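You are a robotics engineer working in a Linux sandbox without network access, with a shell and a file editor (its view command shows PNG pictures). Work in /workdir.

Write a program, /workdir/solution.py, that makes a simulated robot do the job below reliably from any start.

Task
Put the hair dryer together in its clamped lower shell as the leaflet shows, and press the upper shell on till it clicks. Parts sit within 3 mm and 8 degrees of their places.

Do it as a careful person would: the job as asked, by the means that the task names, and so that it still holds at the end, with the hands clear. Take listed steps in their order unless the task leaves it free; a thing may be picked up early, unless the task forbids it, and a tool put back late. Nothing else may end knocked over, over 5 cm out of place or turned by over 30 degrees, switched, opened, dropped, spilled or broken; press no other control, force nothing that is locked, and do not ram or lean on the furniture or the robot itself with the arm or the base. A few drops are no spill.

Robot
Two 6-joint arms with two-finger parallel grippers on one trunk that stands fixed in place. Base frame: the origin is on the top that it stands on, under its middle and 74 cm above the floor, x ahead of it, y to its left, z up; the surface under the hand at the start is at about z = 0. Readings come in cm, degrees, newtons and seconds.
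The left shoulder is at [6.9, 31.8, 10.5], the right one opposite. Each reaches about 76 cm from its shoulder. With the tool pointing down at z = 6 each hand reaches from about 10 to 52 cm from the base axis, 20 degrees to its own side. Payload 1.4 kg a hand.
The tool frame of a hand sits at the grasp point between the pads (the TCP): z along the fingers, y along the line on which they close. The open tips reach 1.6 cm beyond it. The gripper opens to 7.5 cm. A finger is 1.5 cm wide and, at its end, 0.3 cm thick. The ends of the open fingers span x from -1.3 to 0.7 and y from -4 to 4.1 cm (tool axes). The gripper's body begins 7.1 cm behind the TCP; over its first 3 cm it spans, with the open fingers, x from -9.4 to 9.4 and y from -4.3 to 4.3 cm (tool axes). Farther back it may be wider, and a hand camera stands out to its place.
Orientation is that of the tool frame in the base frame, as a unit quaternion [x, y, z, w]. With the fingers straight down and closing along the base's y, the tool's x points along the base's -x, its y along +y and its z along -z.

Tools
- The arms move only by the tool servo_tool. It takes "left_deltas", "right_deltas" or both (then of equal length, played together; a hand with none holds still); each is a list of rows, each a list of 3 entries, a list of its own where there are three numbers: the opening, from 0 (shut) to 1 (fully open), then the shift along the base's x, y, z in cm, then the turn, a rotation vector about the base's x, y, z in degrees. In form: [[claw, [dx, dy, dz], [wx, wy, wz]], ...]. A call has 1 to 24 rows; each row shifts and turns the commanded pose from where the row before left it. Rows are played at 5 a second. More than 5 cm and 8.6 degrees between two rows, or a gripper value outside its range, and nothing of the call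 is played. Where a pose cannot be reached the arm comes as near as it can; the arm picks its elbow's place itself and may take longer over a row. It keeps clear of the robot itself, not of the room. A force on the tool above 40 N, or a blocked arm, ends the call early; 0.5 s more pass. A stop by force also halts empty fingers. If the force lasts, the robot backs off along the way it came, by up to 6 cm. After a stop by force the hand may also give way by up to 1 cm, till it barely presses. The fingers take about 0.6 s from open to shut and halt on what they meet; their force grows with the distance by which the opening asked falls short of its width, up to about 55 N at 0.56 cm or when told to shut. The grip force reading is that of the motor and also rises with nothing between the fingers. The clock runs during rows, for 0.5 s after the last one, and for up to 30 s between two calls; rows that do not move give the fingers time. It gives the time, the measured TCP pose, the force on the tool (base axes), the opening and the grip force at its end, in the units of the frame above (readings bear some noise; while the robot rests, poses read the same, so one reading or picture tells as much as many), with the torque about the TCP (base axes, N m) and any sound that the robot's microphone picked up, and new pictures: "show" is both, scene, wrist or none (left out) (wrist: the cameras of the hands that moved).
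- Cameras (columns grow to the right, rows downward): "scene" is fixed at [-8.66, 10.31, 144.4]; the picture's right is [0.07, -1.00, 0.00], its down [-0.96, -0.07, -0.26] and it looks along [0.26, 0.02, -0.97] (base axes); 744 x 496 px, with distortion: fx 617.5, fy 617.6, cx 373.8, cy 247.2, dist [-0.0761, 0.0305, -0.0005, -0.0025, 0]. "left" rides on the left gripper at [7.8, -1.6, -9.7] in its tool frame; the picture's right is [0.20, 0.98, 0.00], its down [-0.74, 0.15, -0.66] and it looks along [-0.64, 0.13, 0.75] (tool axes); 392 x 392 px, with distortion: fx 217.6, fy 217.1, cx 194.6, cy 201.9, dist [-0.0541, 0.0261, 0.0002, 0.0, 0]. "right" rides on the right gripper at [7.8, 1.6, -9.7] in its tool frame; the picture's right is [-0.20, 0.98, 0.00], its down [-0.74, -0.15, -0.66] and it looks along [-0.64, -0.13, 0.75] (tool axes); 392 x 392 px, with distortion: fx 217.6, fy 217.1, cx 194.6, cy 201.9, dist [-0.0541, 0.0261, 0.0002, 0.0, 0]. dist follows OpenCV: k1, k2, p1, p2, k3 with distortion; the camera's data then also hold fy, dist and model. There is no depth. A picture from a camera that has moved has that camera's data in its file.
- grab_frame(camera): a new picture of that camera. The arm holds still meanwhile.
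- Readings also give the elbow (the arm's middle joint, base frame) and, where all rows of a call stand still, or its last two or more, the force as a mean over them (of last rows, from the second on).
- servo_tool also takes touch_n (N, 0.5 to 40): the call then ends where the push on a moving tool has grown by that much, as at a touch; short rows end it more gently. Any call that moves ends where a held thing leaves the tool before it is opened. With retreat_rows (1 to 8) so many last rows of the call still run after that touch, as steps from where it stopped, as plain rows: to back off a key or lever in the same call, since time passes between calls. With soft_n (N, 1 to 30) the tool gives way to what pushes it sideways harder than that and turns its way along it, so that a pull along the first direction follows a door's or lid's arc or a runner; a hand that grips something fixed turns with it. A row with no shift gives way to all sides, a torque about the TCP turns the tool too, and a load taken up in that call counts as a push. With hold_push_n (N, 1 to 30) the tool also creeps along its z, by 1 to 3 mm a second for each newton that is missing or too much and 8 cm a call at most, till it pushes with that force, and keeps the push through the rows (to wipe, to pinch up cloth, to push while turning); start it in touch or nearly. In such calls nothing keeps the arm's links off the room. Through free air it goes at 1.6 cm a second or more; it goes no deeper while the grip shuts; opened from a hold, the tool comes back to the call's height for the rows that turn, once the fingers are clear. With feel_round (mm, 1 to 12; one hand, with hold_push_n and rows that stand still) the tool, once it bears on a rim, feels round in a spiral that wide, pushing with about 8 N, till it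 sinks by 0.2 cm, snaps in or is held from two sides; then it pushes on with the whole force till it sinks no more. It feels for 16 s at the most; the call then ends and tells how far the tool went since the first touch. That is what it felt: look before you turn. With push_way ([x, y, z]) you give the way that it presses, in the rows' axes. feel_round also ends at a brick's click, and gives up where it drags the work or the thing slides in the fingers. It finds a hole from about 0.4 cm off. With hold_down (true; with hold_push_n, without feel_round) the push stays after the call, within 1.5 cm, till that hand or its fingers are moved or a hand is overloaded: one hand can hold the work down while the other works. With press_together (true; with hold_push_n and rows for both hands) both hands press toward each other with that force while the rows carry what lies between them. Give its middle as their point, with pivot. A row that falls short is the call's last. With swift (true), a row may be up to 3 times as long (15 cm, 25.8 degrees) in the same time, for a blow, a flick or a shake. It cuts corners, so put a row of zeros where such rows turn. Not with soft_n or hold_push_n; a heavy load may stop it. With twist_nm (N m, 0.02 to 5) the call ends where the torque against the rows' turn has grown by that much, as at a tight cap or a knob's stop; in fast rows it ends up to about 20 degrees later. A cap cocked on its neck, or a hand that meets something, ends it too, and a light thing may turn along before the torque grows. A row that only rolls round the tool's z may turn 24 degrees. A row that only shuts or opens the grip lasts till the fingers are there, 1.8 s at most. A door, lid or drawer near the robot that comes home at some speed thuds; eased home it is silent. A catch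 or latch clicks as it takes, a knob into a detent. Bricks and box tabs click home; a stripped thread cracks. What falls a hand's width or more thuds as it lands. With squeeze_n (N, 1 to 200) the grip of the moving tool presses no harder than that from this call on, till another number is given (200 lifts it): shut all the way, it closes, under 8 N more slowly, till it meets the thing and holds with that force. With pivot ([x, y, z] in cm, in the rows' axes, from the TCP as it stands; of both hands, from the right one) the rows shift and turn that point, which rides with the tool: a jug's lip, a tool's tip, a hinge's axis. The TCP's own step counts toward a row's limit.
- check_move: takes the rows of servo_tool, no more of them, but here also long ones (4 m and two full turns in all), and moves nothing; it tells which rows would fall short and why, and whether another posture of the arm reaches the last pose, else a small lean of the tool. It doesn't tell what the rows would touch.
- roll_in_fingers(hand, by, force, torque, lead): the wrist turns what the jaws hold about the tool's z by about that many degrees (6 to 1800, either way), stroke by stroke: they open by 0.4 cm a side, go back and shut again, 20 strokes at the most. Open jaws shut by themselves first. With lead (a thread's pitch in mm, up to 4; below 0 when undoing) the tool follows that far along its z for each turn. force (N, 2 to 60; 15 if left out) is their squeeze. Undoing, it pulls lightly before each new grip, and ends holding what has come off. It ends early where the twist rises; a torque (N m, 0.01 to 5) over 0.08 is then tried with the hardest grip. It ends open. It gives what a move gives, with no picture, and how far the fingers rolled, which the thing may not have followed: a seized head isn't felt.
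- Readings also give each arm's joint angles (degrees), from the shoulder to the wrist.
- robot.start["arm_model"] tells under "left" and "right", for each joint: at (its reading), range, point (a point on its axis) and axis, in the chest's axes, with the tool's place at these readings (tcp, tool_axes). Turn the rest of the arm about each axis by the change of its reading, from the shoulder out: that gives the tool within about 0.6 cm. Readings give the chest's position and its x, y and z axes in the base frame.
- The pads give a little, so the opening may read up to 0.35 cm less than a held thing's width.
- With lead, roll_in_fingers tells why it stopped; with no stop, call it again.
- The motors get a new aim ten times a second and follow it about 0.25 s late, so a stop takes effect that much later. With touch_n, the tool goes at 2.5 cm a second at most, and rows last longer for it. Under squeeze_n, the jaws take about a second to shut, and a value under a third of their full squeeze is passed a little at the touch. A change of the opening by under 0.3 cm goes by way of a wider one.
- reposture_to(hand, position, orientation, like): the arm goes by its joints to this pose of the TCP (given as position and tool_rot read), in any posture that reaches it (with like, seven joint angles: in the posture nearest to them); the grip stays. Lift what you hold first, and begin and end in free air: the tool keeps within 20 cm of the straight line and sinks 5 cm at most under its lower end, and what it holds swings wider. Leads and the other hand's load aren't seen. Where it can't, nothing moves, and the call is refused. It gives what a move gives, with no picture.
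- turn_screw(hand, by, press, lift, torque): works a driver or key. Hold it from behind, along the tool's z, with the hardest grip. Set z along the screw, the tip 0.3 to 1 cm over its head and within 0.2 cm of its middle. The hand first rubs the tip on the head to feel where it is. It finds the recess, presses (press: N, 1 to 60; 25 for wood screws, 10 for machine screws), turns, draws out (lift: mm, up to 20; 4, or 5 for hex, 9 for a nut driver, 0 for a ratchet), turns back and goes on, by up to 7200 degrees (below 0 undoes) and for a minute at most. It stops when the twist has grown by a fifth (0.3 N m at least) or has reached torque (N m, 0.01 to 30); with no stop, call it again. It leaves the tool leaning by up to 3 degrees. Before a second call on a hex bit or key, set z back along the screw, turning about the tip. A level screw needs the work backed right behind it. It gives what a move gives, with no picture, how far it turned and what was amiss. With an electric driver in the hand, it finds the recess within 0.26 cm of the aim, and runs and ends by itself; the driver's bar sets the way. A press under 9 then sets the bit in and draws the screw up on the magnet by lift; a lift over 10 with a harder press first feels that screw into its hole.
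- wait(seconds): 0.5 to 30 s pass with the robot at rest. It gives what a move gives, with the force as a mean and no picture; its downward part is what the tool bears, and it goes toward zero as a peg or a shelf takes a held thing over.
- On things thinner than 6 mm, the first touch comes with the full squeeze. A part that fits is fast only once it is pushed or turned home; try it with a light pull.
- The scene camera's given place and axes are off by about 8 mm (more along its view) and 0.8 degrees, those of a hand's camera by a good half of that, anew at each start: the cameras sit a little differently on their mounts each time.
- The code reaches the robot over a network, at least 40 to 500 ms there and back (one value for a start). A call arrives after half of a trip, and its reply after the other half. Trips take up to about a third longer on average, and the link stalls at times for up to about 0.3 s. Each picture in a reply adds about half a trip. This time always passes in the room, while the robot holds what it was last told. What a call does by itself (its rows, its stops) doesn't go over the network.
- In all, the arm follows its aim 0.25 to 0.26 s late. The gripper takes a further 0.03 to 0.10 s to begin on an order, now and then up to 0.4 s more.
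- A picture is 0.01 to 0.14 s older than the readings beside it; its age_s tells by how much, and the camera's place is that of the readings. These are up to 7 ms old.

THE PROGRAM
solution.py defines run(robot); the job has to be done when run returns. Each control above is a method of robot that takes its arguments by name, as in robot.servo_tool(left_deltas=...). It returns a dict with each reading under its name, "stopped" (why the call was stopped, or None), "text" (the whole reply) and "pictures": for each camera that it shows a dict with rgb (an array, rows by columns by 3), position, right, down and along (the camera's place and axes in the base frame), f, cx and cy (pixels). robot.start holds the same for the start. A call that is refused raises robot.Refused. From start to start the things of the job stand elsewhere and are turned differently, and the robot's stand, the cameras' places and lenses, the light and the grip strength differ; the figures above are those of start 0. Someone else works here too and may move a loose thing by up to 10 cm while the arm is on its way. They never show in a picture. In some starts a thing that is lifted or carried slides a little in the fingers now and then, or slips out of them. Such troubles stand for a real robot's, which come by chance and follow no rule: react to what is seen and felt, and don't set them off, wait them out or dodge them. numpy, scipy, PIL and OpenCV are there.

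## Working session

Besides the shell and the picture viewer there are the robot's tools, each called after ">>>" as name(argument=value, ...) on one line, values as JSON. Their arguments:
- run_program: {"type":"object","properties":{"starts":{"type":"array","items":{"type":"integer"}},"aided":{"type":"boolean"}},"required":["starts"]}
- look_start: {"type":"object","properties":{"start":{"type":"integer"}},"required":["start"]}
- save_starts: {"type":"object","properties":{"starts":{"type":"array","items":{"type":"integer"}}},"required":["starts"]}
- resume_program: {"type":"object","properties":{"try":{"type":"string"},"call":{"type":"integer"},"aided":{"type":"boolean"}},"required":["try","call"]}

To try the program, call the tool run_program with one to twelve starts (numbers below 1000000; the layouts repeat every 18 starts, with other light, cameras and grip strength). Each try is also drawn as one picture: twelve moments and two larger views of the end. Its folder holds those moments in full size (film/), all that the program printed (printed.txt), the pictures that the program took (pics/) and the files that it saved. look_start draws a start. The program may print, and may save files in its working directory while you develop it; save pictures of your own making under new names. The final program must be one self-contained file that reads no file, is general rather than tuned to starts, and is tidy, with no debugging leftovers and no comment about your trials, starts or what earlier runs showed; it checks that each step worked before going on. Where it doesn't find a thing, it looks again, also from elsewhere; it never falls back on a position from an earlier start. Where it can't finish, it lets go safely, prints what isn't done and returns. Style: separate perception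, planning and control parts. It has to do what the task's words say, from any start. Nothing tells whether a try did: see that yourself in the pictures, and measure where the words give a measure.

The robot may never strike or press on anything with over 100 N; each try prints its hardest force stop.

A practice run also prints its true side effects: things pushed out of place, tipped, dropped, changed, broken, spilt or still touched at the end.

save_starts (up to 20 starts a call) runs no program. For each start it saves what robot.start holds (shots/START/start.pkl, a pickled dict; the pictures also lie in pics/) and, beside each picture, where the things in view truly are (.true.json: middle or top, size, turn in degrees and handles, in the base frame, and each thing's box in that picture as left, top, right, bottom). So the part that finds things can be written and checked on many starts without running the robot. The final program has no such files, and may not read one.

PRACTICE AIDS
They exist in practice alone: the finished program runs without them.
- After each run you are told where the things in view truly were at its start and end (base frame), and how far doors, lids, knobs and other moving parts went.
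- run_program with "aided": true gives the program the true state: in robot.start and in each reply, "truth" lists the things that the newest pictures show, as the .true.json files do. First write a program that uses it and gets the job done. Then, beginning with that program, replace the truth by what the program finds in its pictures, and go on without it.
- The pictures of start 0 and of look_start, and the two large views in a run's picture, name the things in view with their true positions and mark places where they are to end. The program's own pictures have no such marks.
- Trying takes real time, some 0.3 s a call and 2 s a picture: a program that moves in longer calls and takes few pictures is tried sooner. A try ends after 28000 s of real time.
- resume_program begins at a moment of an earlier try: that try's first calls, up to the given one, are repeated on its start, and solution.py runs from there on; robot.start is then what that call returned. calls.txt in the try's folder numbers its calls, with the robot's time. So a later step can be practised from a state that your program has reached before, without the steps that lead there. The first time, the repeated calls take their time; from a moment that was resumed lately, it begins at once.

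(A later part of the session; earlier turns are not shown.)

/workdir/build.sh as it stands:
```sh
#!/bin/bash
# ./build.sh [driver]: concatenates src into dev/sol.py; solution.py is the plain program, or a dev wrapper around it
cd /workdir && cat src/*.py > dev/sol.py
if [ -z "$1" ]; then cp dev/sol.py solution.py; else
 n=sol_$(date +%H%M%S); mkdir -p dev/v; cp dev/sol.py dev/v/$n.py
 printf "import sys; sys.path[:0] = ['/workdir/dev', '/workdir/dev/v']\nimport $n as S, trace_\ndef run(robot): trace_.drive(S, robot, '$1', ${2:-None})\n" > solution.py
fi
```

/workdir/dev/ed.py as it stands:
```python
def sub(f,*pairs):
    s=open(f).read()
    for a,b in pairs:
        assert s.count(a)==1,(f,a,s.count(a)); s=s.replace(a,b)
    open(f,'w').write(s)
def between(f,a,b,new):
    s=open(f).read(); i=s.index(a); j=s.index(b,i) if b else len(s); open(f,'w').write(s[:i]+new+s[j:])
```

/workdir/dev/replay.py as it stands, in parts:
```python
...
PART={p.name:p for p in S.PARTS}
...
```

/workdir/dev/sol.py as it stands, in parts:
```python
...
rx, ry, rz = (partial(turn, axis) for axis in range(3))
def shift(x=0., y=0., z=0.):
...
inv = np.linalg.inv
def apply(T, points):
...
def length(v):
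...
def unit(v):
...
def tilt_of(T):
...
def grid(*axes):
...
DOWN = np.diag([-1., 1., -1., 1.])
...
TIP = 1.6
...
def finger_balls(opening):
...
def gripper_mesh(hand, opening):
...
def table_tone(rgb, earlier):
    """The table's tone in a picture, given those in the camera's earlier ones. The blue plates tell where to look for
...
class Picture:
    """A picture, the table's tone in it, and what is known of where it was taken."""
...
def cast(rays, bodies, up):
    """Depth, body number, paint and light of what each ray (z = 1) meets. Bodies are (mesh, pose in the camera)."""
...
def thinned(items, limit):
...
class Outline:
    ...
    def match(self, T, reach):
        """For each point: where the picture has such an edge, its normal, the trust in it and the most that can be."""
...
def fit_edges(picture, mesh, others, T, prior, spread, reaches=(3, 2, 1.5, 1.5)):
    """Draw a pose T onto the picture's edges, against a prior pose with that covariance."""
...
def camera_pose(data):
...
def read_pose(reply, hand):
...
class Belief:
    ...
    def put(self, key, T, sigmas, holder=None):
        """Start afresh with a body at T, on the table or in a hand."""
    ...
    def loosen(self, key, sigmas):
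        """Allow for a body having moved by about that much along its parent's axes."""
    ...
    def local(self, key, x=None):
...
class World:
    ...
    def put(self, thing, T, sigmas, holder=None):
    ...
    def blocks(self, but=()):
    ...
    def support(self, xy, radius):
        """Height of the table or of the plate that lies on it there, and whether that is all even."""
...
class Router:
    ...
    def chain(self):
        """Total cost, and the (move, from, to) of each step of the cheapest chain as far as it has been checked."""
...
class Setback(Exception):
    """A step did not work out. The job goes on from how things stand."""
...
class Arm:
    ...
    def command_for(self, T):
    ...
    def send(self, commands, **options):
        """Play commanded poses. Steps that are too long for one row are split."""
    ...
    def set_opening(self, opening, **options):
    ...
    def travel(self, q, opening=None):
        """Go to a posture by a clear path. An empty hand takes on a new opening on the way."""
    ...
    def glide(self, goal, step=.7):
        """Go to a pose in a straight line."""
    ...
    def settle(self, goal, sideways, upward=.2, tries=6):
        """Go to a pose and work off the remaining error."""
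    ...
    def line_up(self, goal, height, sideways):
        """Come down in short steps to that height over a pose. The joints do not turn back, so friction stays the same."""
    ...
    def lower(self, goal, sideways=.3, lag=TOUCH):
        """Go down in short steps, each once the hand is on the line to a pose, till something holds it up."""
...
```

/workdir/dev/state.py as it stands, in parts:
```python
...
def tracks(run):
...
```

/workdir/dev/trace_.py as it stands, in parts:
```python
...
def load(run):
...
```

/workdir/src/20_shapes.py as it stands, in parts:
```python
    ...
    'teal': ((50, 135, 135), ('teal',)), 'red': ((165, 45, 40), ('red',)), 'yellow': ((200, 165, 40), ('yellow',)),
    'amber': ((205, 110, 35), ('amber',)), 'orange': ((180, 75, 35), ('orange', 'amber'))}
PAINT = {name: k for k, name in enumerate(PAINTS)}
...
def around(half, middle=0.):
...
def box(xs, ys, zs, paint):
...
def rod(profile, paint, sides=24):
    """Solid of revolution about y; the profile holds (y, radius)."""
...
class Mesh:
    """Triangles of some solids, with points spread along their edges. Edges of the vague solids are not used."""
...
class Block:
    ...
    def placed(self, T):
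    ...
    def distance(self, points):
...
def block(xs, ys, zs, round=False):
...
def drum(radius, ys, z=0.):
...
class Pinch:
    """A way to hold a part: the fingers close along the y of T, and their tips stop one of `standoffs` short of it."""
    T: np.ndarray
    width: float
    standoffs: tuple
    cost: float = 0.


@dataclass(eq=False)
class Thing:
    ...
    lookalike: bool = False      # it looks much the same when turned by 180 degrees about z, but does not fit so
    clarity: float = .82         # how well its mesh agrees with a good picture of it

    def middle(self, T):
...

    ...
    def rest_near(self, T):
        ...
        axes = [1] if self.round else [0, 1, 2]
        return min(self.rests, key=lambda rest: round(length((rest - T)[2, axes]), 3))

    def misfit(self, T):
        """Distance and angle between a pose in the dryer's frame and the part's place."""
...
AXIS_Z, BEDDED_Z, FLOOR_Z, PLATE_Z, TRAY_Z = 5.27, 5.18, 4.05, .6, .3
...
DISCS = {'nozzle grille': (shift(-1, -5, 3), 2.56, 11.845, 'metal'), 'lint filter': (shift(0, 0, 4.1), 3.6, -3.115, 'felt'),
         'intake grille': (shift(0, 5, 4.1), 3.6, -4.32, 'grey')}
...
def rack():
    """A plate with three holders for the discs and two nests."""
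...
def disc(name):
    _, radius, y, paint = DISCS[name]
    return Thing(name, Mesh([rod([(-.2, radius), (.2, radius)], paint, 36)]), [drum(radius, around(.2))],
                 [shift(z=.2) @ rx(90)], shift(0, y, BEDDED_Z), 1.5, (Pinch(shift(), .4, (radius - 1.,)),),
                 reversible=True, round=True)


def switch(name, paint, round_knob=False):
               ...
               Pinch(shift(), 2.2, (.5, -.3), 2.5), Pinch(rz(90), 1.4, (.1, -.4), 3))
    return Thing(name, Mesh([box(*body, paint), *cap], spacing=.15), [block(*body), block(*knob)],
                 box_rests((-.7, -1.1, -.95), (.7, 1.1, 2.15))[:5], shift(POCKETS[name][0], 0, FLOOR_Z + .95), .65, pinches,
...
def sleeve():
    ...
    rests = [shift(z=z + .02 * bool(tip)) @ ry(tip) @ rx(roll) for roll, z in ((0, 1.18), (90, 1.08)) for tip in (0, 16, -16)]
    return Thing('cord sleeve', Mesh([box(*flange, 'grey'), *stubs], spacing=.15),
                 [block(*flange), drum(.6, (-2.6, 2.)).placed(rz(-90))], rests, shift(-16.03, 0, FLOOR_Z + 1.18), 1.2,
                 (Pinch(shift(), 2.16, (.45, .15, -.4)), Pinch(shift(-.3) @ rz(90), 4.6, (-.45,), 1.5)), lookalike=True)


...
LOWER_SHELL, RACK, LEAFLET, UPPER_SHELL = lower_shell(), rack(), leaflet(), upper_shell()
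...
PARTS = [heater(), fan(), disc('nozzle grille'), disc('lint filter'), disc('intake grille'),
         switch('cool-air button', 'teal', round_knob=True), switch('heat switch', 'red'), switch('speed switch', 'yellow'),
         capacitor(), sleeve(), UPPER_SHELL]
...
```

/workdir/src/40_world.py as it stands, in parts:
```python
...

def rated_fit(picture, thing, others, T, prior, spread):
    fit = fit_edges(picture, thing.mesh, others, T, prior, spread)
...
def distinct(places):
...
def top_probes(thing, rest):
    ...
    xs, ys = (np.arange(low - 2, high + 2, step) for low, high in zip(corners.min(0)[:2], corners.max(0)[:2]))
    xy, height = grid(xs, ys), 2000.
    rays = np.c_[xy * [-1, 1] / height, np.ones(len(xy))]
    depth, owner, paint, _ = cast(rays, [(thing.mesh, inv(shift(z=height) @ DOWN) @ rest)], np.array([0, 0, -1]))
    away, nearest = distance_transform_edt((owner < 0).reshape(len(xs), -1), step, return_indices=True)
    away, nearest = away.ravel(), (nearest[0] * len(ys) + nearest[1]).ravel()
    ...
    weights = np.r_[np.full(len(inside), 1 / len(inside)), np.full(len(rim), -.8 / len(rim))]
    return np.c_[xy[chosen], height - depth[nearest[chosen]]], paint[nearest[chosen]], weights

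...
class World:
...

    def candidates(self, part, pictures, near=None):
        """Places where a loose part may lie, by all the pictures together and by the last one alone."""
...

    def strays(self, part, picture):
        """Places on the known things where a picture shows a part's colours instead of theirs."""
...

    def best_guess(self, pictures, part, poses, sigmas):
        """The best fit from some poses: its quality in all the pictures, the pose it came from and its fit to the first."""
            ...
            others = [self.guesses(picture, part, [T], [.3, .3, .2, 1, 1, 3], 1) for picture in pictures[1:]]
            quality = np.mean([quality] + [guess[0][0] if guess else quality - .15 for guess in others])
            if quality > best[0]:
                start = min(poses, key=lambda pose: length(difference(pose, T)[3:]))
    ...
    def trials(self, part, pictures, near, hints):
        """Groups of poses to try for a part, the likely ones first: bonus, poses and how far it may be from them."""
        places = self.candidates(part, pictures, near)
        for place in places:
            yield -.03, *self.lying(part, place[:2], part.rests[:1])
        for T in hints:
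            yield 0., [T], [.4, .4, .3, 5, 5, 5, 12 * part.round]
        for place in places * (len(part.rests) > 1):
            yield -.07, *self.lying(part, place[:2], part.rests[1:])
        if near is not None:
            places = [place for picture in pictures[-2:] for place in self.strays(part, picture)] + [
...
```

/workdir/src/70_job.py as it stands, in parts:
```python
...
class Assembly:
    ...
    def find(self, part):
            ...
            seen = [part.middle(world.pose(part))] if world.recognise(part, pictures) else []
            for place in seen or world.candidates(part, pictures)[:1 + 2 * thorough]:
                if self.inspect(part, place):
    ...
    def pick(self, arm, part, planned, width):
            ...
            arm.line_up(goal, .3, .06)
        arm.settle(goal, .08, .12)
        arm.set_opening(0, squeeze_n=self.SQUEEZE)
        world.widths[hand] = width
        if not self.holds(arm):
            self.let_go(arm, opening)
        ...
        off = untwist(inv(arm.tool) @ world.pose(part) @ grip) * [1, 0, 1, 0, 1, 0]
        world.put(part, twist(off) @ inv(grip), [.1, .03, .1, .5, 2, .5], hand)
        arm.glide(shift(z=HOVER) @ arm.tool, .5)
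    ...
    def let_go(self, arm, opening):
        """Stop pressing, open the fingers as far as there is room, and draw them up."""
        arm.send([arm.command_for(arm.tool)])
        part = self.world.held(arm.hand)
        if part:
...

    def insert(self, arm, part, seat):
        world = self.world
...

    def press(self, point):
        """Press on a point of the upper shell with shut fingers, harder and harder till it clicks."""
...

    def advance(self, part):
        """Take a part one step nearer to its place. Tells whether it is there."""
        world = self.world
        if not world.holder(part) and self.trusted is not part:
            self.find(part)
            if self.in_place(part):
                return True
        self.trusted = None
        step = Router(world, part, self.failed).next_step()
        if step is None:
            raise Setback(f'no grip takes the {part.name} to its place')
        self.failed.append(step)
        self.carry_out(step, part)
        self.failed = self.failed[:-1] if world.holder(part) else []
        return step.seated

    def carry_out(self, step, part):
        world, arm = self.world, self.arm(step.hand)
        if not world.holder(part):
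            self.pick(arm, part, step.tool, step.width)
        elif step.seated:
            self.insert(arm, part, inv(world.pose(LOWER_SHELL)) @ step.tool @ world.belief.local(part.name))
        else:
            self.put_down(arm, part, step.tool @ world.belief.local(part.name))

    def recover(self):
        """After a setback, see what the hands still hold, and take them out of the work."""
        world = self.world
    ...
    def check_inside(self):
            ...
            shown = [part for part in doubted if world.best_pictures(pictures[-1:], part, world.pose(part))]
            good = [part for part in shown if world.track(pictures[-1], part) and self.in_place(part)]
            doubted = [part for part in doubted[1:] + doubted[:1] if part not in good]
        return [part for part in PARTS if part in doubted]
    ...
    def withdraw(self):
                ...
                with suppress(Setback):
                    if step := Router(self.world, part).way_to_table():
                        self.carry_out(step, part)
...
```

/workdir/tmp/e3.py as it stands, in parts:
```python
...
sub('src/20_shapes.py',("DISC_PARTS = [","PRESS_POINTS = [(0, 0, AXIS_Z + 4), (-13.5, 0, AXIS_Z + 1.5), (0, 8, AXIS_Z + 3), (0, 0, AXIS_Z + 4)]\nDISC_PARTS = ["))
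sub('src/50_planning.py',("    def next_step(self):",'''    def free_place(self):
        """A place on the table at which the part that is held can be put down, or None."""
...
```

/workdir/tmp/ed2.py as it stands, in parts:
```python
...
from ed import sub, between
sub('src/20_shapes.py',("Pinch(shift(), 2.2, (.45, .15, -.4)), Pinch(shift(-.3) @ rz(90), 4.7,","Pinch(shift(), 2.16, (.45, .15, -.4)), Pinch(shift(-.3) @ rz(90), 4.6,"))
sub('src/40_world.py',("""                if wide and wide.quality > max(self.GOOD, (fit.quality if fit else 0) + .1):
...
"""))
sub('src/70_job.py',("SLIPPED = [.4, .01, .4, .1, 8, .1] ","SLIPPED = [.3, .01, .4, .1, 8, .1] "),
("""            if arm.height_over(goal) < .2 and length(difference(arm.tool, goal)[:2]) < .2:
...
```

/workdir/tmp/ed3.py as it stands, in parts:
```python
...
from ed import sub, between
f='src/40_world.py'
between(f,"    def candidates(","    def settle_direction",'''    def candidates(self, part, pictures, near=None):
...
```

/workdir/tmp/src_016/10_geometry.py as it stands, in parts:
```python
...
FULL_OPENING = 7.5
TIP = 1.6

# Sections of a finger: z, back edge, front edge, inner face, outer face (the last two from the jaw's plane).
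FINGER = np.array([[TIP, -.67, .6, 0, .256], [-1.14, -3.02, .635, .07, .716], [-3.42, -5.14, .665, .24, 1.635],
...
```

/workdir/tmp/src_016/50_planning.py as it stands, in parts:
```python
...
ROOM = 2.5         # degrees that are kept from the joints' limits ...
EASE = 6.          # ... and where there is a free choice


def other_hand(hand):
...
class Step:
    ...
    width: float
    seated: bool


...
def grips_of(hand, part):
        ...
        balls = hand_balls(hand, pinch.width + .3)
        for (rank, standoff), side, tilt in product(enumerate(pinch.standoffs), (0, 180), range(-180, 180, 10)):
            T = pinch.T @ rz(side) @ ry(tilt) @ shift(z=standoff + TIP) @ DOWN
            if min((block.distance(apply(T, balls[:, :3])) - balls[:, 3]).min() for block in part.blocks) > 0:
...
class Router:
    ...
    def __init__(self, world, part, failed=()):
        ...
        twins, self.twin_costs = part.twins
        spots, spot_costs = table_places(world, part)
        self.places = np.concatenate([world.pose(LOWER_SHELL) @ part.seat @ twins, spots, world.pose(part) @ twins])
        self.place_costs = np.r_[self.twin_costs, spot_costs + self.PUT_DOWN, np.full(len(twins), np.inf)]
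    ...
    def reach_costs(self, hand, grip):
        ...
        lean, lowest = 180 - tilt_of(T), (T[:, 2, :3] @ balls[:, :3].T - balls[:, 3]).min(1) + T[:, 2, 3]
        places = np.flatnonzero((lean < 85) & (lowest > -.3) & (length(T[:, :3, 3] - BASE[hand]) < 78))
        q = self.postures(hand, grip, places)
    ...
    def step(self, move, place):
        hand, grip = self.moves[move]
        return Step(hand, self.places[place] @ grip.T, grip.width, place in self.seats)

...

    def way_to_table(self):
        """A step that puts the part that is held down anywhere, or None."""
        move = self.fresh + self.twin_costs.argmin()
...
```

```bash
cd /workdir && cat > tmp/ed4.py <<'E'
import sys; sys.path.insert(0,'dev')
from ed import sub, between
f='src/40_world.py'
between(f,"    def candidates(","    def strays",'''    def candidates(self, part, rests, pictures, near=None):
        """Places where a loose part may lie, by all the pictures together and by the last one alone."""
        cells, fixed = np.insert(TopView.CELLS, 2, .3, -1), [block.placed(self.pose(LEAFLET)) for block in LEAFLET.blocks
                                                              if LEAFLET in self.known]
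        allowed = np.min([block.distance(cells) for block in STAND + fixed] + [self.inland], 0) > min(part.mesh.radius / 2, 3)
        if near is not None:
            allowed &= length(TopView.CELLS - near[:2]) < 13 + part.mesh.radius / 2
        places = []
        for group in [pictures] + [pictures[-1:]] * (len(pictures) > 1):
            view = self.top_view(group)
            matches = sorted((match for rest in rests for match in view.matches(part, rest, allowed, 3)), key=lambda match: -match[0])
            places += distinct([part.middle(T) for score, T in matches if score > max(.1, .6 * matches[0][0])])[:3]
        return distinct(places + ([] if near is None else [near]))

''')
sub(f,("""        places = self.candidates(part, pictures, near)
        for place in places:
""","""        places = self.candidates(part, part.rests[:1], pictures, near)
        for place in places:
"""),
("""        for place in places * (len(part.rests) > 1):
            yield -.07, *self.lying(part, place[:2], part.rests[1:])
""","""        if part.rests[1:]:
            places = distinct(self.candidates(part, part.rests[1:], pictures, near) + places)
            for place in places:
                yield -.07, *self.lying(part, place[:2], part.rests[1:])
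"""),
("""            quality = np.mean([quality] + [guess[0][0] if guess else quality - .15 for guess in others])
""","""            quality = np.mean([quality] + [guess[0][0] if guess else quality - .15 for guess in others]) - self.sunk(part, T)
"""),
("    def best_guess(",'''    def sunk(self, part, T):
        """The share of a part at T that would lie below the top of the table, the fixture or the rack."""
        points, eye = apply(T, thinned(part.mesh.points, 60)), shift(*T[:2, 3], FAR) @ DOWN
        P = apply(inv(eye), points)
        bodies = [(thing.mesh, inv(eye) @ self.pose(thing)) for thing in (LOWER_SHELL, RACK) if thing in self.known]
        tops = np.clip(FAR - cast(P / P[:, 2:], bodies, np.zeros(3))[0], 0, part.seat[2, 3] - .5)
        return np.mean(points[:, 2] < tops - .4) * (part not in DISC_PARTS)

    def best_guess('''),
("""    xy, height = grid(xs, ys), 2000.
    rays = np.c_[xy * [-1, 1] / height, np.ones(len(xy))]
    depth, owner, paint, _ = cast(rays, [(thing.mesh, inv(shift(z=height) @ DOWN) @ rest)], np.array([0, 0, -1]))
""","""    xy = grid(xs, ys)
    rays = np.c_[xy * [-1, 1] / FAR, np.ones(len(xy))]
    depth, owner, paint, _ = cast(rays, [(thing.mesh, inv(shift(z=FAR) @ DOWN) @ rest)], np.zeros(3))
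"""),
("np.c_[xy[chosen], height - depth","np.c_[xy[chosen], FAR - depth"),
("def rated_fit(","FAR = 2000.     # height of an eye that looks straight down on things\n\n\ndef rated_fit("))

f='src/20_shapes.py'
sub(f,('''    """A way to hold a part: the fingers close along the y of T, and their tips stop one of `standoffs` short of it."""
    T: np.ndarray
    width: float
    standoffs: tuple
    cost: float = 0.
''','''    """A way to hold a part: the fingers close along the y of T, and their tips stop one of `standoffs` short of it.
    They lean about that axis, which lies `corner` from the middle of their width."""
    T: np.ndarray
    width: float
    standoffs: tuple
    cost: float = 0.
    corner: float = 0.
'''),
("""    return Thing(name, Mesh([rod([(-.2, radius), (.2, radius)], paint, 36)]), [drum(radius, around(.2))],
                 [shift(z=.2) @ rx(90)], shift(0, y, BEDDED_Z), 1.5, (Pinch(shift(), .4, (radius - 1.,)),),
                 reversible=True, round=True)
""","""    across = (Pinch(shift(y=-.17) @ rz(90), 2 * radius, (0.,), 5, corner) for corner in (-.6, .67))
    return Thing(name, Mesh([rod([(-.2, radius), (.2, radius)], paint, 36)]), [drum(radius, around(.2))],
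                 [shift(z=.2) @ rx(90)], shift(0, y, BEDDED_Z), 1.5, (Pinch(shift(), .4, (radius - 1.,)), *across),
                 reversible=True, round=True)
"""))

f='src/50_planning.py'
sub(f,("ry(tilt) @ shift(z=standoff + TIP) @ DOWN","ry(tilt) @ shift(-pinch.corner, 0, standoff + TIP) @ DOWN"),
("""    seated: bool
""","""    anchor: Thing        # what takes the part in there; none on the table
"""),
("""        spots, spot_costs = table_places(world, part)
""","""        self.store = RACK if part in DISC_PARTS and RACK in world.known else None
        spots, spot_costs = (world.pose(RACK) @ DISCS[part.name][0] @ twins, self.twin_costs) if self.store else table_places(world, part)
"""),
("grip.width, place in self.seats)","grip.width, LOWER_SHELL if place in self.seats else self.store)"),
('''    def way_to_table(self):
        """A step that puts the part that is held down anywhere, or None."""''','''    def way_down(self):
        """A step that puts the part that is held down anywhere, or None."""'''))

f='src/70_job.py'
sub(f,("world.candidates(part, pictures)[:1","world.candidates(part, part.rests, pictures)[:1"),
("way_to_table()","way_down()"),
("""        arm.settle(goal, .08, .12)
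        arm.set_opening(0,""","""        if apply(goal, finger_balls(opening)[:, :3])[:, 2].min() < apply(world.pose(part), part.mesh.vertices)[:, 2].min() + .3:
            arm.lower(goal, .07)
            arm.glide(arm.tool)
        else:
            arm.settle(goal, .08, .12)
        arm.set_opening(0,"""),
("        arm.send([arm.command_for(arm.tool)])\n","        arm.glide(arm.tool)\n"))
between(f,"    def insert(","    def press(",'''    def insert(self, arm, part, anchor, seat):
        """Set a part into the lower shell or the rack."""
        world, entry = self.world, part.entry + .3 * (anchor is RACK)

        def goal():
            return world.pose(anchor) @ seat @ inv(world.belief.local(part.name))
        arm.travel(self.above(arm.hand, goal()))
        self.check_hold(arm, part)
        for attempt in range(3):
            arm.settle(shift(z=entry + 1.3) @ goal(), .2, .3)
            arm.line_up(goal(), entry + .8, .15)
            self.check_hold(arm, part)
            arm.line_up(goal(), entry + .25, .05)
            if self.work_in(arm, goal()):
                break
            arm.glide(shift(z=entry + 2) @ goal())
            world.belief.loosen(part.name, np.multiply(self.SLIPPED, .25))
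        else:
            raise Setback(f'the {part.name} did not go in')
        self.let_go(arm, world.widths[arm.hand] + .5)
        world.belief.loosen(part.name, [.08, .08, .1, 1, 1, 1])
        fit = world.track(self.look(arm), part)
        self.trusted = part if fit and fit.quality > World.SURE and (anchor is RACK or self.in_place(part)) else None

''')
between(f,"    def advance(","    def recover(",'''    def advance(self, part):
        """Tell whether a part is in its place. If it is not, take it one step nearer."""
        world = self.world
        if not world.holder(part):
            if self.trusted is not part:
                self.find(part)
            if self.in_place(part):
                return True
        self.trusted = None
        step = Router(world, part, self.failed).next_step()
        if step is None:
            raise Setback(f'no grip takes the {part.name} to its place')
        self.failed.append(step)
        self.carry_out(step, part)
        self.failed = self.failed[:-1] if world.holder(part) else []
        return False

    def carry_out(self, step, part):
        world, arm = self.world, self.arm(step.hand)
        if not world.holder(part):
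            self.pick(arm, part, step.tool, step.width)
        elif step.anchor:
            self.insert(arm, part, step.anchor, inv(world.pose(step.anchor)) @ step.tool @ world.belief.local(part.name))
        else:
            self.put_down(arm, part, step.tool @ world.belief.local(part.name))

''')
sub(f,("""            good = [part for part in shown if world.track(pictures[-1], part) and self.in_place(part)]
""","""            good = [part for part in shown if (fit := world.track(pictures[-1], part)) and fit.quality > .8 and self.in_place(part)]
"""))
E
python tmp/ed4.py && ./build.sh job && rm -f tmp/a.png && python tmp/d2.py
```

```text
016_start16 [30.7, 14.7, 5.6] 65 seat [30.19 14.48  5.58] strays [[array([30.65, 14.3 ,  5.46])], [array([30.67, 14.61,  5.32])]]
   q0.88 (array([30.89, 14.46,  5.31]), np.float64(131.0)) 4s
   q0.81 (array([30.92, 14.74,  5.76]), np.float64(66.0)) 4s
   q0.80 (array([30.93, 14.73,  5.83]), np.float64(67.0)) 4s
016_start32 [33.2, 19.4, 5.5] 43 seat [32.99 18.84  5.58] strays [[array([33.05, 18.92,  5.31]), array([36.81, 27.28,  3.52])], [array([33.2 , 18.83,  5.29]), array([28.77, 21.91,  3.72])]]
   q0.96 (array([33.35, 18.95,  5.63]), np.float64(41.0)) 3s
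   q0.92 (array([33.48, 18.93,  5.54]), np.float64(42.0)) 13s
   q0.92 (array([33.49, 18.94,  5.55]), np.float64(43.0)) 14s
016_start29 [25.9, 24.4, 5.5] 46 seat [24.22 24.45  5.6 ] strays [[array([24.45, 24.48,  5.3 ])], [array([24.53, 24.44,  5.36])]]
   q0.88 (array([24.76, 24.54,  5.59]), np.float64(56.0)) 3s
   q0.77 (array([24.8 , 24.45,  5.54]), np.float64(56.0)) 4s
   q0.97 (array([24.9 , 24.44,  5.53]), np.float64(47.0)) 5s
016_start33 [33.2, 19.4, 5.5] 47 seat [31.8  19.37  5.6 ] strays [[array([31.91, 19.32,  5.33]), array([35.73, 27.49,  4.  ])], [array([32.08, 19.37,  5.52]), array([36.2 , 27.65,  3.08])]]
   q0.98 (array([32.4 , 19.33,  5.36]), np.float64(49.0)) 3s
   q0.84 (array([32.35, 19.41,  5.43]), np.float64(46.0)) 8s
   q0.94 (array([32.35, 19.37,  5.44]), np.float64(45.0)) 7s
```

View /workdir/tmp/a.png

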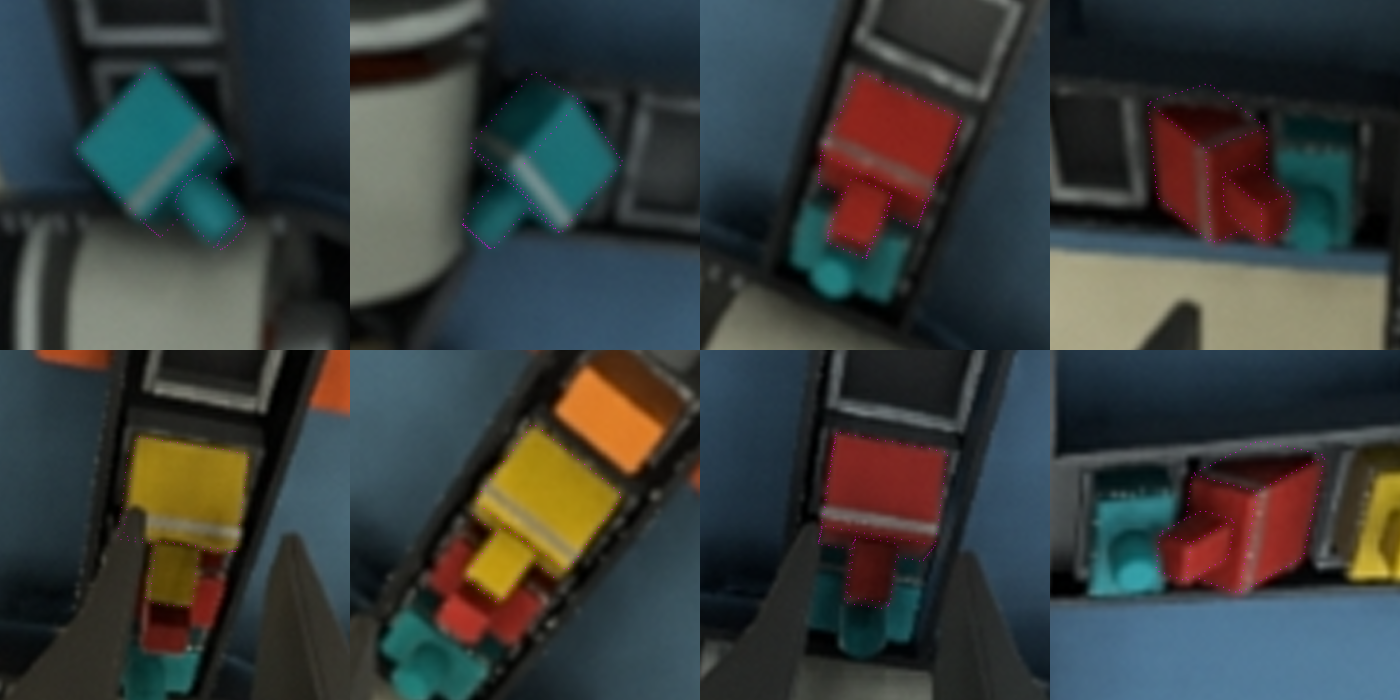

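```bash
cd /workdir && cat > tmp/s13.py <<'E'
import sys,pickle,glob,collections,os; sys.path.insert(0,'/workdir/dev')
from state import *
if not os.path.exists('tmp/sw.pkl'):
  cases=[]
  for run in ('016_start21','016_start24','016_start35','016_start30','016_start29'):
    C=trace_.load(run); tr={(n,name):(cam,T1,q) for n,cam,name,T0,T1,q in tracks(run)}; tones={}
    for n,(nm,kw,r) in enumerate(C[:20]):
        for cam,d in r.get('pictures',{}).items(): tones.setdefault(cam,[]).append(S.table_tone(d['rgb'],tones.get(cam,[])))
    for (n,name),(cam,T1,q) in tr.items():
        if name in ('cool-air button','heat switch','speed switch') and q and q>.8 and S.length(T1[:3,3])<19 and cam!='scene':
            op=[r for _,_,r in C[:n] if cam+'_opening' in r][-1]
            cases.append((name,cam,C[n][2]['pictures'][cam],np.median(tones[cam],0),S.read_pose(op,cam),op[cam+'_opening'],T1,tr.get((n,'lower shell'),(0,None))[1]))
  pickle.dump(cases[::2],open('tmp/sw.pkl','wb'))
cases=pickle.load(open('tmp/sw.pkl','rb')); print(len(cases))
pics=[]
for name,cam,d,tone,tool,op,T1,F in cases:
    pic=S.Picture(cam,d,tone); pic.pose=S.camera_pose(d)
    pics.append((pic,[(S.gripper_mesh(cam,op),S.inv(S.inv(tool)@pic.pose))]+([(S.LOWER_SHELL.mesh,F)] if F is not None else [])))
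for band in [None]+[(z,h,p) for z in (.5,.57,.64,.71) for h in (.09,.13) for p in ('metal',)]+[(.6,.1,'felt')]:
    R=[]
    for (name,cam,d,tone,tool,op,T1,F),(pic,others) in zip(cases,pics):
        base=PART[name]; mesh=base.mesh if band is None else S.Mesh(base.mesh.solids+[S.box(S.around(.71),S.around(1.11),S.around(band[1],band[0]),band[2])],spacing=.15)
        fit=S.fit_edges(pic,mesh,others,T1,T1,np.diag(np.square([.2,.2,.2,.02,.02,.02])))
        if fit: R.append([fit.colours,fit.edges,fit.size*fit.edges,(fit.T[:3,3]-T1[:3,3])@S.unit(T1[:3,3]),np.sqrt(np.trace(S.inv(fit.information[:3,:3])))])
    R=np.array(R); print(band,R.mean(0).round(3).tolist(),R[:,3].std().round(3),flush=True)
E
python tmp/s13.py
```

```text
41
None [0.885, 0.652, 49.29, 0.018, 0.17] 0.088
(0.5, 0.09, 'metal') [0.8, 0.551, 56.044, 0.041, 0.176] 0.082
(0.5, 0.13, 'metal') [0.739, 0.539, 56.184, 0.043, 0.18] 0.087
(0.57, 0.09, 'metal') [0.773, 0.591, 60.24, 0.045, 0.181] 0.073
(0.57, 0.13, 'metal') [0.737, 0.597, 62.474, 0.05, 0.188] 0.076
(0.64, 0.09, 'metal') [0.784, 0.644, 66.091, 0.03, 0.178] 0.083
(0.64, 0.13, 'metal') [0.744, 0.664, 69.676, 0.035, 0.18] 0.079
(0.71, 0.09, 'metal') [0.828, 0.674, 70.435, 0.022, 0.179] 0.081
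(0.71, 0.13, 'metal') [0.763, 0.701, 73.59, 0.025, 0.179] 0.082
(0.6, 0.1, 'felt') [0.759, 0.618, 63.994, 0.039, 0.181] 0.078
```

```bash
cd /workdir && python - <<'E'
import sys; sys.path.insert(0,'dev')
from ed import sub
sub('src/20_shapes.py',("""    'amber': ((205, 110, 35), ('amber',)), 'orange'""","""    'band': ((165, 165, 160), ('teal', 'red', 'yellow', 'grey', 'pale')),
    'amber': ((205, 110, 35), ('amber',)), 'orange'"""))
sub('tmp/s13.py',("[(z,h,p) for z in (.5,.57,.64,.71) for h in (.09,.13) for p in ('metal',)]+[(.6,.1,'felt')]","[(z,h,p) for z in (.66,.70,.74,.78) for h in (.08,.11,.14) for p in ('band',)]"))
E
./build.sh job; python tmp/s13.py
```

```text
41
None [0.885, 0.652, 49.29, 0.018, 0.17] 0.088
(0.66, 0.08, 'band') [0.886, 0.649, 65.38, 0.027, 0.176] 0.083
(0.66, 0.11, 'band') [0.887, 0.667, 69.912, 0.029, 0.177] 0.079
(0.66, 0.14, 'band') [0.885, 0.683, 71.639, 0.032, 0.179] 0.077
(0.7, 0.08, 'band') [0.886, 0.675, 68.02, 0.022, 0.178] 0.081
(0.7, 0.11, 'band') [0.887, 0.695, 72.651, 0.022, 0.178] 0.08
(0.7, 0.14, 'band') [0.885, 0.707, 74.2, 0.027, 0.179] 0.079
(0.74, 0.08, 'band') [0.884, 0.664, 68.616, 0.018, 0.178] 0.082
(0.74, 0.11, 'band') [0.885, 0.705, 73.88, 0.018, 0.181] 0.08
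(0.74, 0.14, 'band') [0.884, 0.713, 75.341, 0.023, 0.182] 0.08
(0.78, 0.08, 'band') [0.885, 0.679, 70.363, 0.014, 0.184] 0.086
(0.78, 0.11, 'band') [0.884, 0.713, 75.451, 0.017, 0.187] 0.083
(0.78, 0.14, 'band') [0.878, 0.719, 82.792, 0.022, 0.175] 0.097
```

```bash
cd /workdir && python - <<'E'
import sys; sys.path.insert(0,'dev')
from ed import sub
sub('src/20_shapes.py',("""    return Thing(name, Mesh([box(*body, paint), *cap], spacing=.15), [block(*body), block(*knob)],""",
"""    band = box(around(.71), around(1.11), (.6, .84), 'band')
    return Thing(name, Mesh([box(*body, paint), band, *cap], spacing=.15), [block(*body), block(*knob)],"""))
E
./build.sh job; cat > tmp/r3.py <<'E'
# router for parts that lie in other ways, at random places
import sys; sys.path.insert(0,'tmp')
from r1 import *
rng=np.random.default_rng(int(sys.argv[1]))
for s in (0,3,14):
  for k in map(int,sys.argv[2:]):
    w=world(s); p=S.PARTS[k]
    for o in S.PARTS[:k]: w.put(o,w.pose(S.LOWER_SHELL)@o.seat,[.1]*6)
    out=[]; t0=time.time()
    for rest in (p.rests if p in S.DISC_PARTS else p.rests[1:][-3:]):
      for rep in range(3 if p in S.DISC_PARTS else 1):
        while True:
            xy=w.pose(S.LOWER_SHELL)[:2,3]+rng.uniform([-25,-25],[5,25])
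            if min(b.distance(np.r_[xy,1.5]) for b in w.blocks([p]))>5 and w.support(xy,3)[1]: break
        w.put(p,S.shift(*xy,w.support(xy,1)[0])@S.rz(rng.uniform(0,360))@rest,[.1]*6)
        r=S.Router(w,p); step=r.next_step(); cost,steps=r.chain()
        out.append(str(xy.round())+('NONE' if step is None else '>'.join(r.moves[m][0][0].upper()+'%.0f/%.0f'%tuple(180-S.tilt_of(r.places[[o,t]]@r.moves[m][1].T))+'w%.1f'%r.moves[m][1].width for m,o,t in steps)+'(%.1f)'%cost))
    print(s,p.name[:6],' '.join(out),'%.0fs'%(time.time()-t0),flush=True)
E
(OMP_NUM_THREADS=1 python tmp/r3.py 0 2 3 4 > tmp/o1.txt 2>&1 &  OMP_NUM_THREADS=1 python tmp/r3.py 1 0 1 6 8 9 > tmp/o2.txt 2>&1; wait); cat tmp/o1.txt tmp/o2.txt
```

```text
0 nozzle [35.  8.]NONE [16. 35.]NONE [38.  3.]NONE 3s
0 lint f [28. -4.]L40/53w7.2>L10/10w0.4(19.4) [18. 36.]L40/53w7.2>L10/10w0.4(19.3) [40.  6.]L40/53w7.2>L10/10w0.4(19.2) 4s
0 intake [28.  4.]L40/50w7.2>L10/10w0.4(17.8) [36.  4.]L40/50w7.2>L10/10w0.4(17.2) [27. -0.]L40/50w7.2>L10/10w0.4(16.9) 3s
3 nozzle [17. 20.]NONE [24. -4.]NONE [23. -9.]NONE 5s
3 lint f [17. 26.]L40/50w7.2>L10/10w0.4(25.8) [ 27. -12.]L40/51w7.2>L10/10w0.4(14.9) [25. -6.]L40/51w7.2>L10/10w0.4(15.2) 2s
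3 intake [23. -9.]L40/50w7.2>L10/10w0.4(17.5) [37. -7.]L40/50w7.2>L10/10w0.4(18.7) [33. -6.]L40/50w7.2>L10/10w0.4(18.2) 3s
14 nozzle [32. -1.]NONE [18. 19.]NONE [18. 31.]NONE 3s
14 lint f [20. -2.]L40/53w7.2>L10/10w0.4(19.5) [21. 43.]L40/53w7.2>L10/10w0.4(19.0) [16. 32.]L40/53w7.2>L10/10w0.4(19.9) 2s
14 intake [28. -2.]L40/50w7.2>L10/10w0.4(16.9) [26.  3.]L40/50w7.2>L10/10w0.4(17.5) [44.  4.]L40/50w7.2>L10/10w0.4(17.3) 2s
0 heater [20. 42.]L10/10w5.4(1.2) [17. 32.]L10/0w5.2>L10/10w5.4(9.9) [21. 43.]L40/50w5.2>L10/10w5.4(10.3) 11s
0 fan mo [18. 26.]R50/40w2.7>L10/10w4.0(8.1) [34.  7.]R50/40w7.2>L10/10w4.0(16.7) 3s
0 heat s [38.  2.]R0/0w2.2>L40/50w0.8(10.2) [22. -2.]L30/60w0.7(3.8) [16. 27.]L20/20w0.7>L40/50w0.7(10.7) 8s
0 capaci [36.  7.]L0/0w1.8>L40/50w1.8(5.0) [18. 36.]L30/60w1.1(4.8) [37.  3.]L40/50w1.1(4.5) 4s
0 cord s [16.  8.]NONE [32.  4.]NONE [23.  7.]NONE 57s
3 heater [37. -9.]L20/10w5.4>L10/10w5.4(3.4) [ 27. -10.]L20/10w5.4>L10/10w5.4(3.7) [18.  9.]L50/40w5.2>L10/10w5.4(10.8) 4s
3 fan mo [20. 33.]L40/50w2.7>L10/10w4.0(8.6) [22. 34.]L40/50w7.2>L10/10w4.0(16.8) 2s
3 heat s [29. -5.]R40/50w0.8(3.0) [17.  7.]L40/50w0.7>L10/10w0.8(5.2) [30. -9.]R40/50w0.7(2.9) 8s
3 capaci [39. -3.]L40/50w1.8(2.9) [33. -8.]R0/0w1.1>R40/50w1.1(7.3) [24. -9.]L40/50w1.1(4.8) 5s
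3 cord s [21. -6.]NONE [24. -2.]NONE [17.  6.]NONE 53s
14 heater [16. -2.]L10/20w5.4>L10/10w5.4(3.3) [16. 36.]L30/10w5.4(2.1) [19. 43.]L50/40w5.2>L10/10w5.4(10.0) 4s
14 fan mo [26.  1.]L40/50w2.7>L10/10w4.0(7.8) [28. -1.]L40/50w7.2>L10/10w4.0(15.8) 2s
14 heat s [34.  0.]L40/50w0.8(3.1) [30. -1.]R40/50w0.7(3.2) [37.  3.]L10/10w1.4>R40/50w0.7(11.0) 10s
14 capaci [18. 43.]L30/60w1.8(3.8) [21.  8.]L40/50w1.1(4.7) [34.  7.]L40/50w1.1(4.0) 5s
14 cord s [17.  5.]NONE [27. -3.]NONE [17. -2.]NONE 61s
```

```bash
cd /workdir && cat > tmp/r4.py <<'E'
import sys; sys.path.insert(0,'tmp')
from r1 import *
w=world(0); p=S.PARTS[9]
for o in S.PARTS[:9]: w.put(o,w.pose(S.LOWER_SHELL)@o.seat,[.1]*6)
w.put(p,S.shift(30,0)@S.rz(40)@p.rests[3],[.1]*6)
r=S.Router(w,p); print(len(r.moves),len(r.places))
old=r.chain; n=[0]
def chain():
    c,s=old(); n[0]+=1
    if n[0]%150==1 or not np.isfinite(c): print(n[0],c,[(r.moves[m][0],r.moves[m][1].width,int(180-S.tilt_of(r.places[t]@r.moves[m][1].T)),int(t),r.places[t][2,:3].round()) for m,o,t in s])
    return c,s
r.chain=chain; print(r.next_step())
E
python tmp/r4.py
```

```text
576 3580
1 6.657827377319336 [('right', 4.6, 50, 894, array([0., 0., 1.])), ('left', 2.16, 0, 0, array([0., 0., 1.]))]
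151 8.939672470092773 [('right', 4.6, 50, 245, array([0., 0., 1.])), ('left', 2.16, 0, 121, array([0., 0., 1.])), ('left', 2.16, 0, 0, array([0., 0., 1.]))]
301 9.994680404663086 [('right', 4.6, 50, 1249, array([0., 0., 1.])), ('right', 2.16, 0, 733, array([0., 0., 1.])), ('left', 2.16, 0, 0, array([0., 0., 1.]))]
451 10.818668365478516 [('right', 4.6, 50, 1126, array([0., 0., 1.])), ('right', 2.16, 0, 733, array([0., 0., 1.])), ('left', 2.16, 0, 0, array([0., 0., 1.]))]
601 12.206557273864746 [('right', 4.6, 0, 2512, array([0., 1., 0.])), ('left', 4.6, 50, 23, array([0., 0., 1.])), ('left', 2.16, 10, 0, array([0., 0., 1.]))]
751 13.39714527130127 [('right', 4.6, 0, 2512, array([0., 1., 0.])), ('left', 4.6, 50, 365, array([0., 0., 1.])), ('left', 2.16, 0, 0, array([0., 0., 1.]))]
901 14.271695137023926 [('right', 4.6, 0, 2512, array([0., 1., 0.])), ('left', 4.6, 50, 588, array([0., 0., 1.])), ('left', 2.16, 10, 0, array([0., 0., 1.]))]
1051 15.844395637512207 [('right', 4.6, 0, 2512, array([0., 1., 0.])), ('left', 4.6, 50, 1278, array([0., 0., 1.])), ('left', 2.16, 19, 127, array([0., 0., 1.])), ('left', 2.16, 0, 0, array([0., 0., 1.]))]
1090 inf [('left', 2.16, 180, 0, array([0., 0., 1.]))]
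None
```

```bash
cd /workdir && python - <<'E'
import sys; sys.path.insert(0,'dev')
from ed import sub
sub('src/50_planning.py',("""        for (rank, standoff), side, tilt in product(enumerate(pinch.standoffs), (0, 180), range(-180, 180, 10)):
""","""        for (rank, standoff), side, tilt in product(enumerate(pinch.standoffs), (0, 180), TILTS):
"""),("EASE = 6.          # ... and where there is a free choice\n","EASE = 6.          # ... and where there is a free choice\nTILTS = [*range(-180, 180, 10), *range(-135, 180, 90)]\n"),
("(lowest > -.3)","(lowest > 0)"))
E
./build.sh job; (OMP_NUM_THREADS=1 python tmp/r3.py 0 2 3 > tmp/o1.txt 2>&1 &  OMP_NUM_THREADS=1 python tmp/r3.py 1 9 > tmp/o2.txt 2>&1; wait); cat tmp/o1.txt tmp/o2.txt
```

```text
0 nozzle [35.  8.]NONE [16. 35.]NONE [38.  3.]NONE 2s
0 lint f [28. -4.]L40/53w7.2>L10/10w0.4(19.4) [18. 36.]L40/53w7.2>L10/10w0.4(19.3) [40.  6.]L40/53w7.2>L10/10w0.4(19.2) 2s
3 nozzle [28. -6.]NONE [36. -6.]NONE [ 27. -10.]NONE 4s
3 lint f [17. 20.]L40/51w7.2>L10/10w0.4(15.6) [24. -4.]L40/51w7.2>L10/10w0.4(15.2) [23. -9.]L40/51w7.2>L10/10w0.4(15.1) 2s
14 nozzle [17. 36.]NONE [27. -2.]NONE [25.  4.]NONE 3s
14 lint f [23.  1.]L40/53w7.2>L10/10w0.4(19.1) [32. -1.]L40/53w7.2>L10/10w0.4(19.1) [18. 19.]L40/53w7.2>L10/10w0.4(19.2) 3s
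0 cord s [20. 42.]NONE [17. 32.]NONE [22.  8.]NONE 6s
3 cord s [24. -8.]NONE [ 31. -10.]NONE [18. 16.]NONE 6s
14 cord s [34.  7.]NONE [38.  2.]NONE [22. -2.]NONE 5s
```

```bash
cd /workdir && python - <<'E'
import sys; sys.path.insert(0,'dev')
from ed import sub
sub('src/50_planning.py',("TILTS = [*range(-180, 180, 10), *range(-135, 180, 90)]\n","TILTS = [quarter + tilt for quarter in range(-180, 180, 90) for tilt in (0, 10, 20, 30, 42, 48, 60, 70, 80)]\n"))
sub('src/20_shapes.py',("4.6, (-.45,), 1.5)","4.6, (-.45, -.15), 1.5)"))
E
./build.sh job; (OMP_NUM_THREADS=1 python tmp/r3.py 0 2 3 1 0 > tmp/o1.txt 2>&1 &  OMP_NUM_THREADS=1 python tmp/r3.py 1 9 6 8 > tmp/o2.txt 2>&1; wait); cat tmp/o1.txt tmp/o2.txt
```

```text
0 nozzle [35.  8.]L48/43w5.1>L10/10w0.4(24.8) [16. 35.]NONE [38.  3.]L48/43w5.1>L10/10w0.4(24.2) 3s
0 lint f [28. -4.]NONE [18. 36.]NONE [40.  6.]NONE 3s
0 fan mo [28.  4.]R48/42w2.7>L10/10w4.0(7.8) [36.  4.]L42/48w7.2>L10/10w4.0(16.3) 3s
0 heater [27. -0.]L10/10w5.4(1.2) [44.  0.]L20/10w5.4(1.9) [16. 38.]L42/48w5.2>L10/10w5.4(11.0) 3s
3 nozzle [17. 20.]L48/43w5.1>L10/10w0.4(25.1) [24. -4.]L48/43w5.1>L10/10w0.4(24.5) [23. -9.]L48/43w5.1>L10/10w0.4(24.4) 3s
3 lint f [17. 26.]NONE [ 27. -12.]L42/49w7.2>L10/10w0.4(14.8) [25. -6.]L42/49w7.2>L10/10w0.4(15.1) 2s
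3 fan mo [23. -9.]L48/42w2.7>L10/10w4.0(7.9) [37. -7.]L48/42w7.2>L10/10w4.0(16.2) 2s
3 heater [33. -6.]L20/10w5.4(1.2) [16. 23.]L10/10w5.4(1.5) [18.  9.]L48/42w5.2>L10/10w5.4(9.9) 3s
14 nozzle [18. 31.]NONE [20. -2.]L48/43w5.1>L10/10w0.4(25.2) [21. 43.]L48/43w5.1>L10/10w0.4(24.5) 3s
14 lint f [16. 32.]NONE [28. -2.]NONE [26.  3.]NONE 3s
14 fan mo [44.  4.]L42/48w2.7>L10/10w4.0(8.1) [17.  3.]L48/42w7.2>L10/10w4.0(15.7) 3s
14 heater [16. 30.]L48/12w5.4(3.7) [18.  7.]L8/12w5.4(1.5) [26.  6.]L42/48w5.2>L10/10w5.4(9.8) 5s
0 cord s [20. 42.]L30/60w4.6(7.4) [17. 32.]NONE [22.  8.]NONE 9s
0 heat s [24.  2.]R42/48w0.8(3.2) [31.  0.]L42/48w0.7(3.4) [18. 26.]L30/60w0.7(3.6) 7s
0 capaci [34.  7.]L0/0w1.8>R30/60w1.8(5.6) [38.  2.]L42/48w1.1(4.0) [22. -2.]L42/48w1.1(4.0) 4s
3 cord s [16. 17.]L0/0w4.6>L42/48w4.6(11.4) [36. -3.]L34/60w4.6(7.9) [18. 26.]NONE 8s
3 heat s [37. -7.]R10/10w0.8>R30/60w0.8(6.1) [ 28. -10.]R42/48w0.7(3.1) [32. -6.]R10/10w0.7>R42/48w0.7(6.2) 6s
3 capaci [23. -3.]L30/60w1.8(3.5) [37. -9.]R0/0w1.1>R42/48w1.1(7.4) [ 27. -10.]R42/48w1.1(3.9) 5s
14 cord s [18. 19.]L0/0w4.6>L42/48w4.6(11.4) [20. 43.]L34/60w4.6(8.1) [22. 44.]NONE 8s
14 heat s [29.  5.]R30/60w0.8(3.5) [16. 10.]R42/48w0.7>L0/0w0.8(4.4) [30.  1.]R42/48w0.7(3.1) 7s
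14 capaci [39.  7.]L30/60w1.8(3.5) [33.  2.]L0/0w1.1>R42/48w1.1(7.2) [24.  1.]L42/48w1.1(4.6) 6s
```

```bash
cd /workdir && python - <<'E'
import sys; sys.path.insert(0,'dev')
from ed import sub
sub('src/50_planning.py',("TILTS = [quarter + tilt for quarter in range(-180, 180, 90) for tilt in (0, 10, 20, 30, 42, 48, 60, 70, 80)]\n","TILTS = grid(range(-180, 180, 90), (0, 10, 20, 30, 40, 43, 47, 50, 60, 70, 80)).sum(1)\n"))
sub('src/20_shapes.py',("round(length((rest - T)[2, axes]), 3))","round(length((rest - T)[2, axes]) / .7))"),
("""    return Thing('cord sleeve', Mesh([box(*flange, 'grey'), *stubs], spacing=.15),
                 [block(*flange), drum(.6, (-2.6, 2.)).placed(rz(-90))], rests, shift(-16.03, 0, FLOOR_Z + 1.18), 1.2,
                 (Pinch(shift(), 2.16, (.45, .15, -.4)), Pinch(shift(-.3) @ rz(90), 4.6, (-.45, -.15), 1.5)), lookalike=True)
""","""    pinches = (Pinch(shift(), 2.16, (.45, .15, -.4)), Pinch(rx(90), 2.36, (.15,), 1.),
               Pinch(shift(-.3) @ rz(90), 4.6, (-.45, -.15), 1.5))
    return Thing('cord sleeve', Mesh([box(*flange, 'grey'), *stubs], spacing=.15),
                 [block(*flange), drum(.6, (-2.6, 2.)).placed(rz(-90))], rests, shift(-16.03, 0, FLOOR_Z + 1.18), 1.2, pinches,
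                 lookalike=True, mimic=rx(90))
"""),
("    clarity: float = .82 ","    mimic: np.ndarray = None     # a turn that only its width tells\n    clarity: float = .82 "),
("    def misfit(self, T):",'''    def as_felt(self, grip, width, opening):
        """A grip and its width, put right by the opening at which the fingers have stopped."""
        if self.mimic is not None:
            other = np.ptp(apply(inv(self.mimic @ grip), self.mesh.vertices)[:, 1])
            if abs(other - PADS_GIVE - opening) < abs(width - PADS_GIVE - opening) - .05:
                return self.mimic @ grip, other
        return grip, width

    def misfit(self, T):'''))
sub('src/10_geometry.py',("TIP = 1.6\n","TIP = 1.6\nPADS_GIVE = .07\n"))
sub('src/70_job.py',("        world.widths[hand] = width\n        if not self.holds(arm):","        felt, world.widths[hand] = part.as_felt(grip, width, world.opening[hand])\n        if not self.holds(arm):"),
("twist(off) @ inv(grip)","twist(off) @ inv(felt)"))
E
./build.sh job; (OMP_NUM_THREADS=1 python tmp/r3.py 0 2 3 > tmp/o1.txt 2>&1 &  OMP_NUM_THREADS=1 python tmp/r3.py 1 9 > tmp/o2.txt 2>&1; wait); cat tmp/o1.txt tmp/o2.txt
```

```text
0 nozzle [35.  8.]L47/44w5.1>L10/10w0.4(21.8) [16. 35.]NONE [38.  3.]L47/44w5.1>L10/10w0.4(21.2) 4s
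0 lint f [28. -4.]L40/53w7.2>L10/10w0.4(19.4) [18. 36.]L40/53w7.2>L10/10w0.4(19.3) [40.  6.]L40/53w7.2>L10/10w0.4(19.2) 2s
3 nozzle [28. -6.]L47/44w5.1>L10/10w0.4(22.2) [36. -6.]L47/44w5.1>L10/10w0.4(21.6) [ 27. -10.]L47/44w5.1>L10/10w0.4(21.1) 4s
3 lint f [17. 20.]L43/48w7.2>L10/10w0.4(15.6) [24. -4.]L43/48w7.2>L10/10w0.4(15.1) [23. -9.]L43/48w7.2>L10/10w0.4(15.0) 2s
14 nozzle [17. 36.]NONE [27. -2.]L47/44w5.1>L10/10w0.4(21.1) [25.  4.]L47/44w5.1>L10/10w0.4(21.4) 3s
14 lint f [23.  1.]L40/53w7.2>L10/10w0.4(19.1) [32. -1.]L40/53w7.2>L10/10w0.4(19.1) [18. 19.]L40/53w7.2>L10/10w0.4(19.2) 2s
0 cord s [20. 42.]L30/60w4.6(7.4) [17. 32.]L27/43w2.4>L40/50w4.6(19.3) [22.  8.]L6/10w2.4>L40/50w4.6(10.3) 13s
3 cord s [24. -8.]L10/10w2.4>L40/50w4.6(10.3) [ 31. -10.]R6/10w2.4>L40/50w4.6(10.4) [18. 16.]L4/20w2.4>L40/50w4.6(10.4) 13s
14 cord s [34.  7.]L40/50w4.6(6.1) [38.  2.]L34/60w4.6(7.9) [22. -2.]R6/10w2.4>L40/50w4.6(10.2) 10s
```

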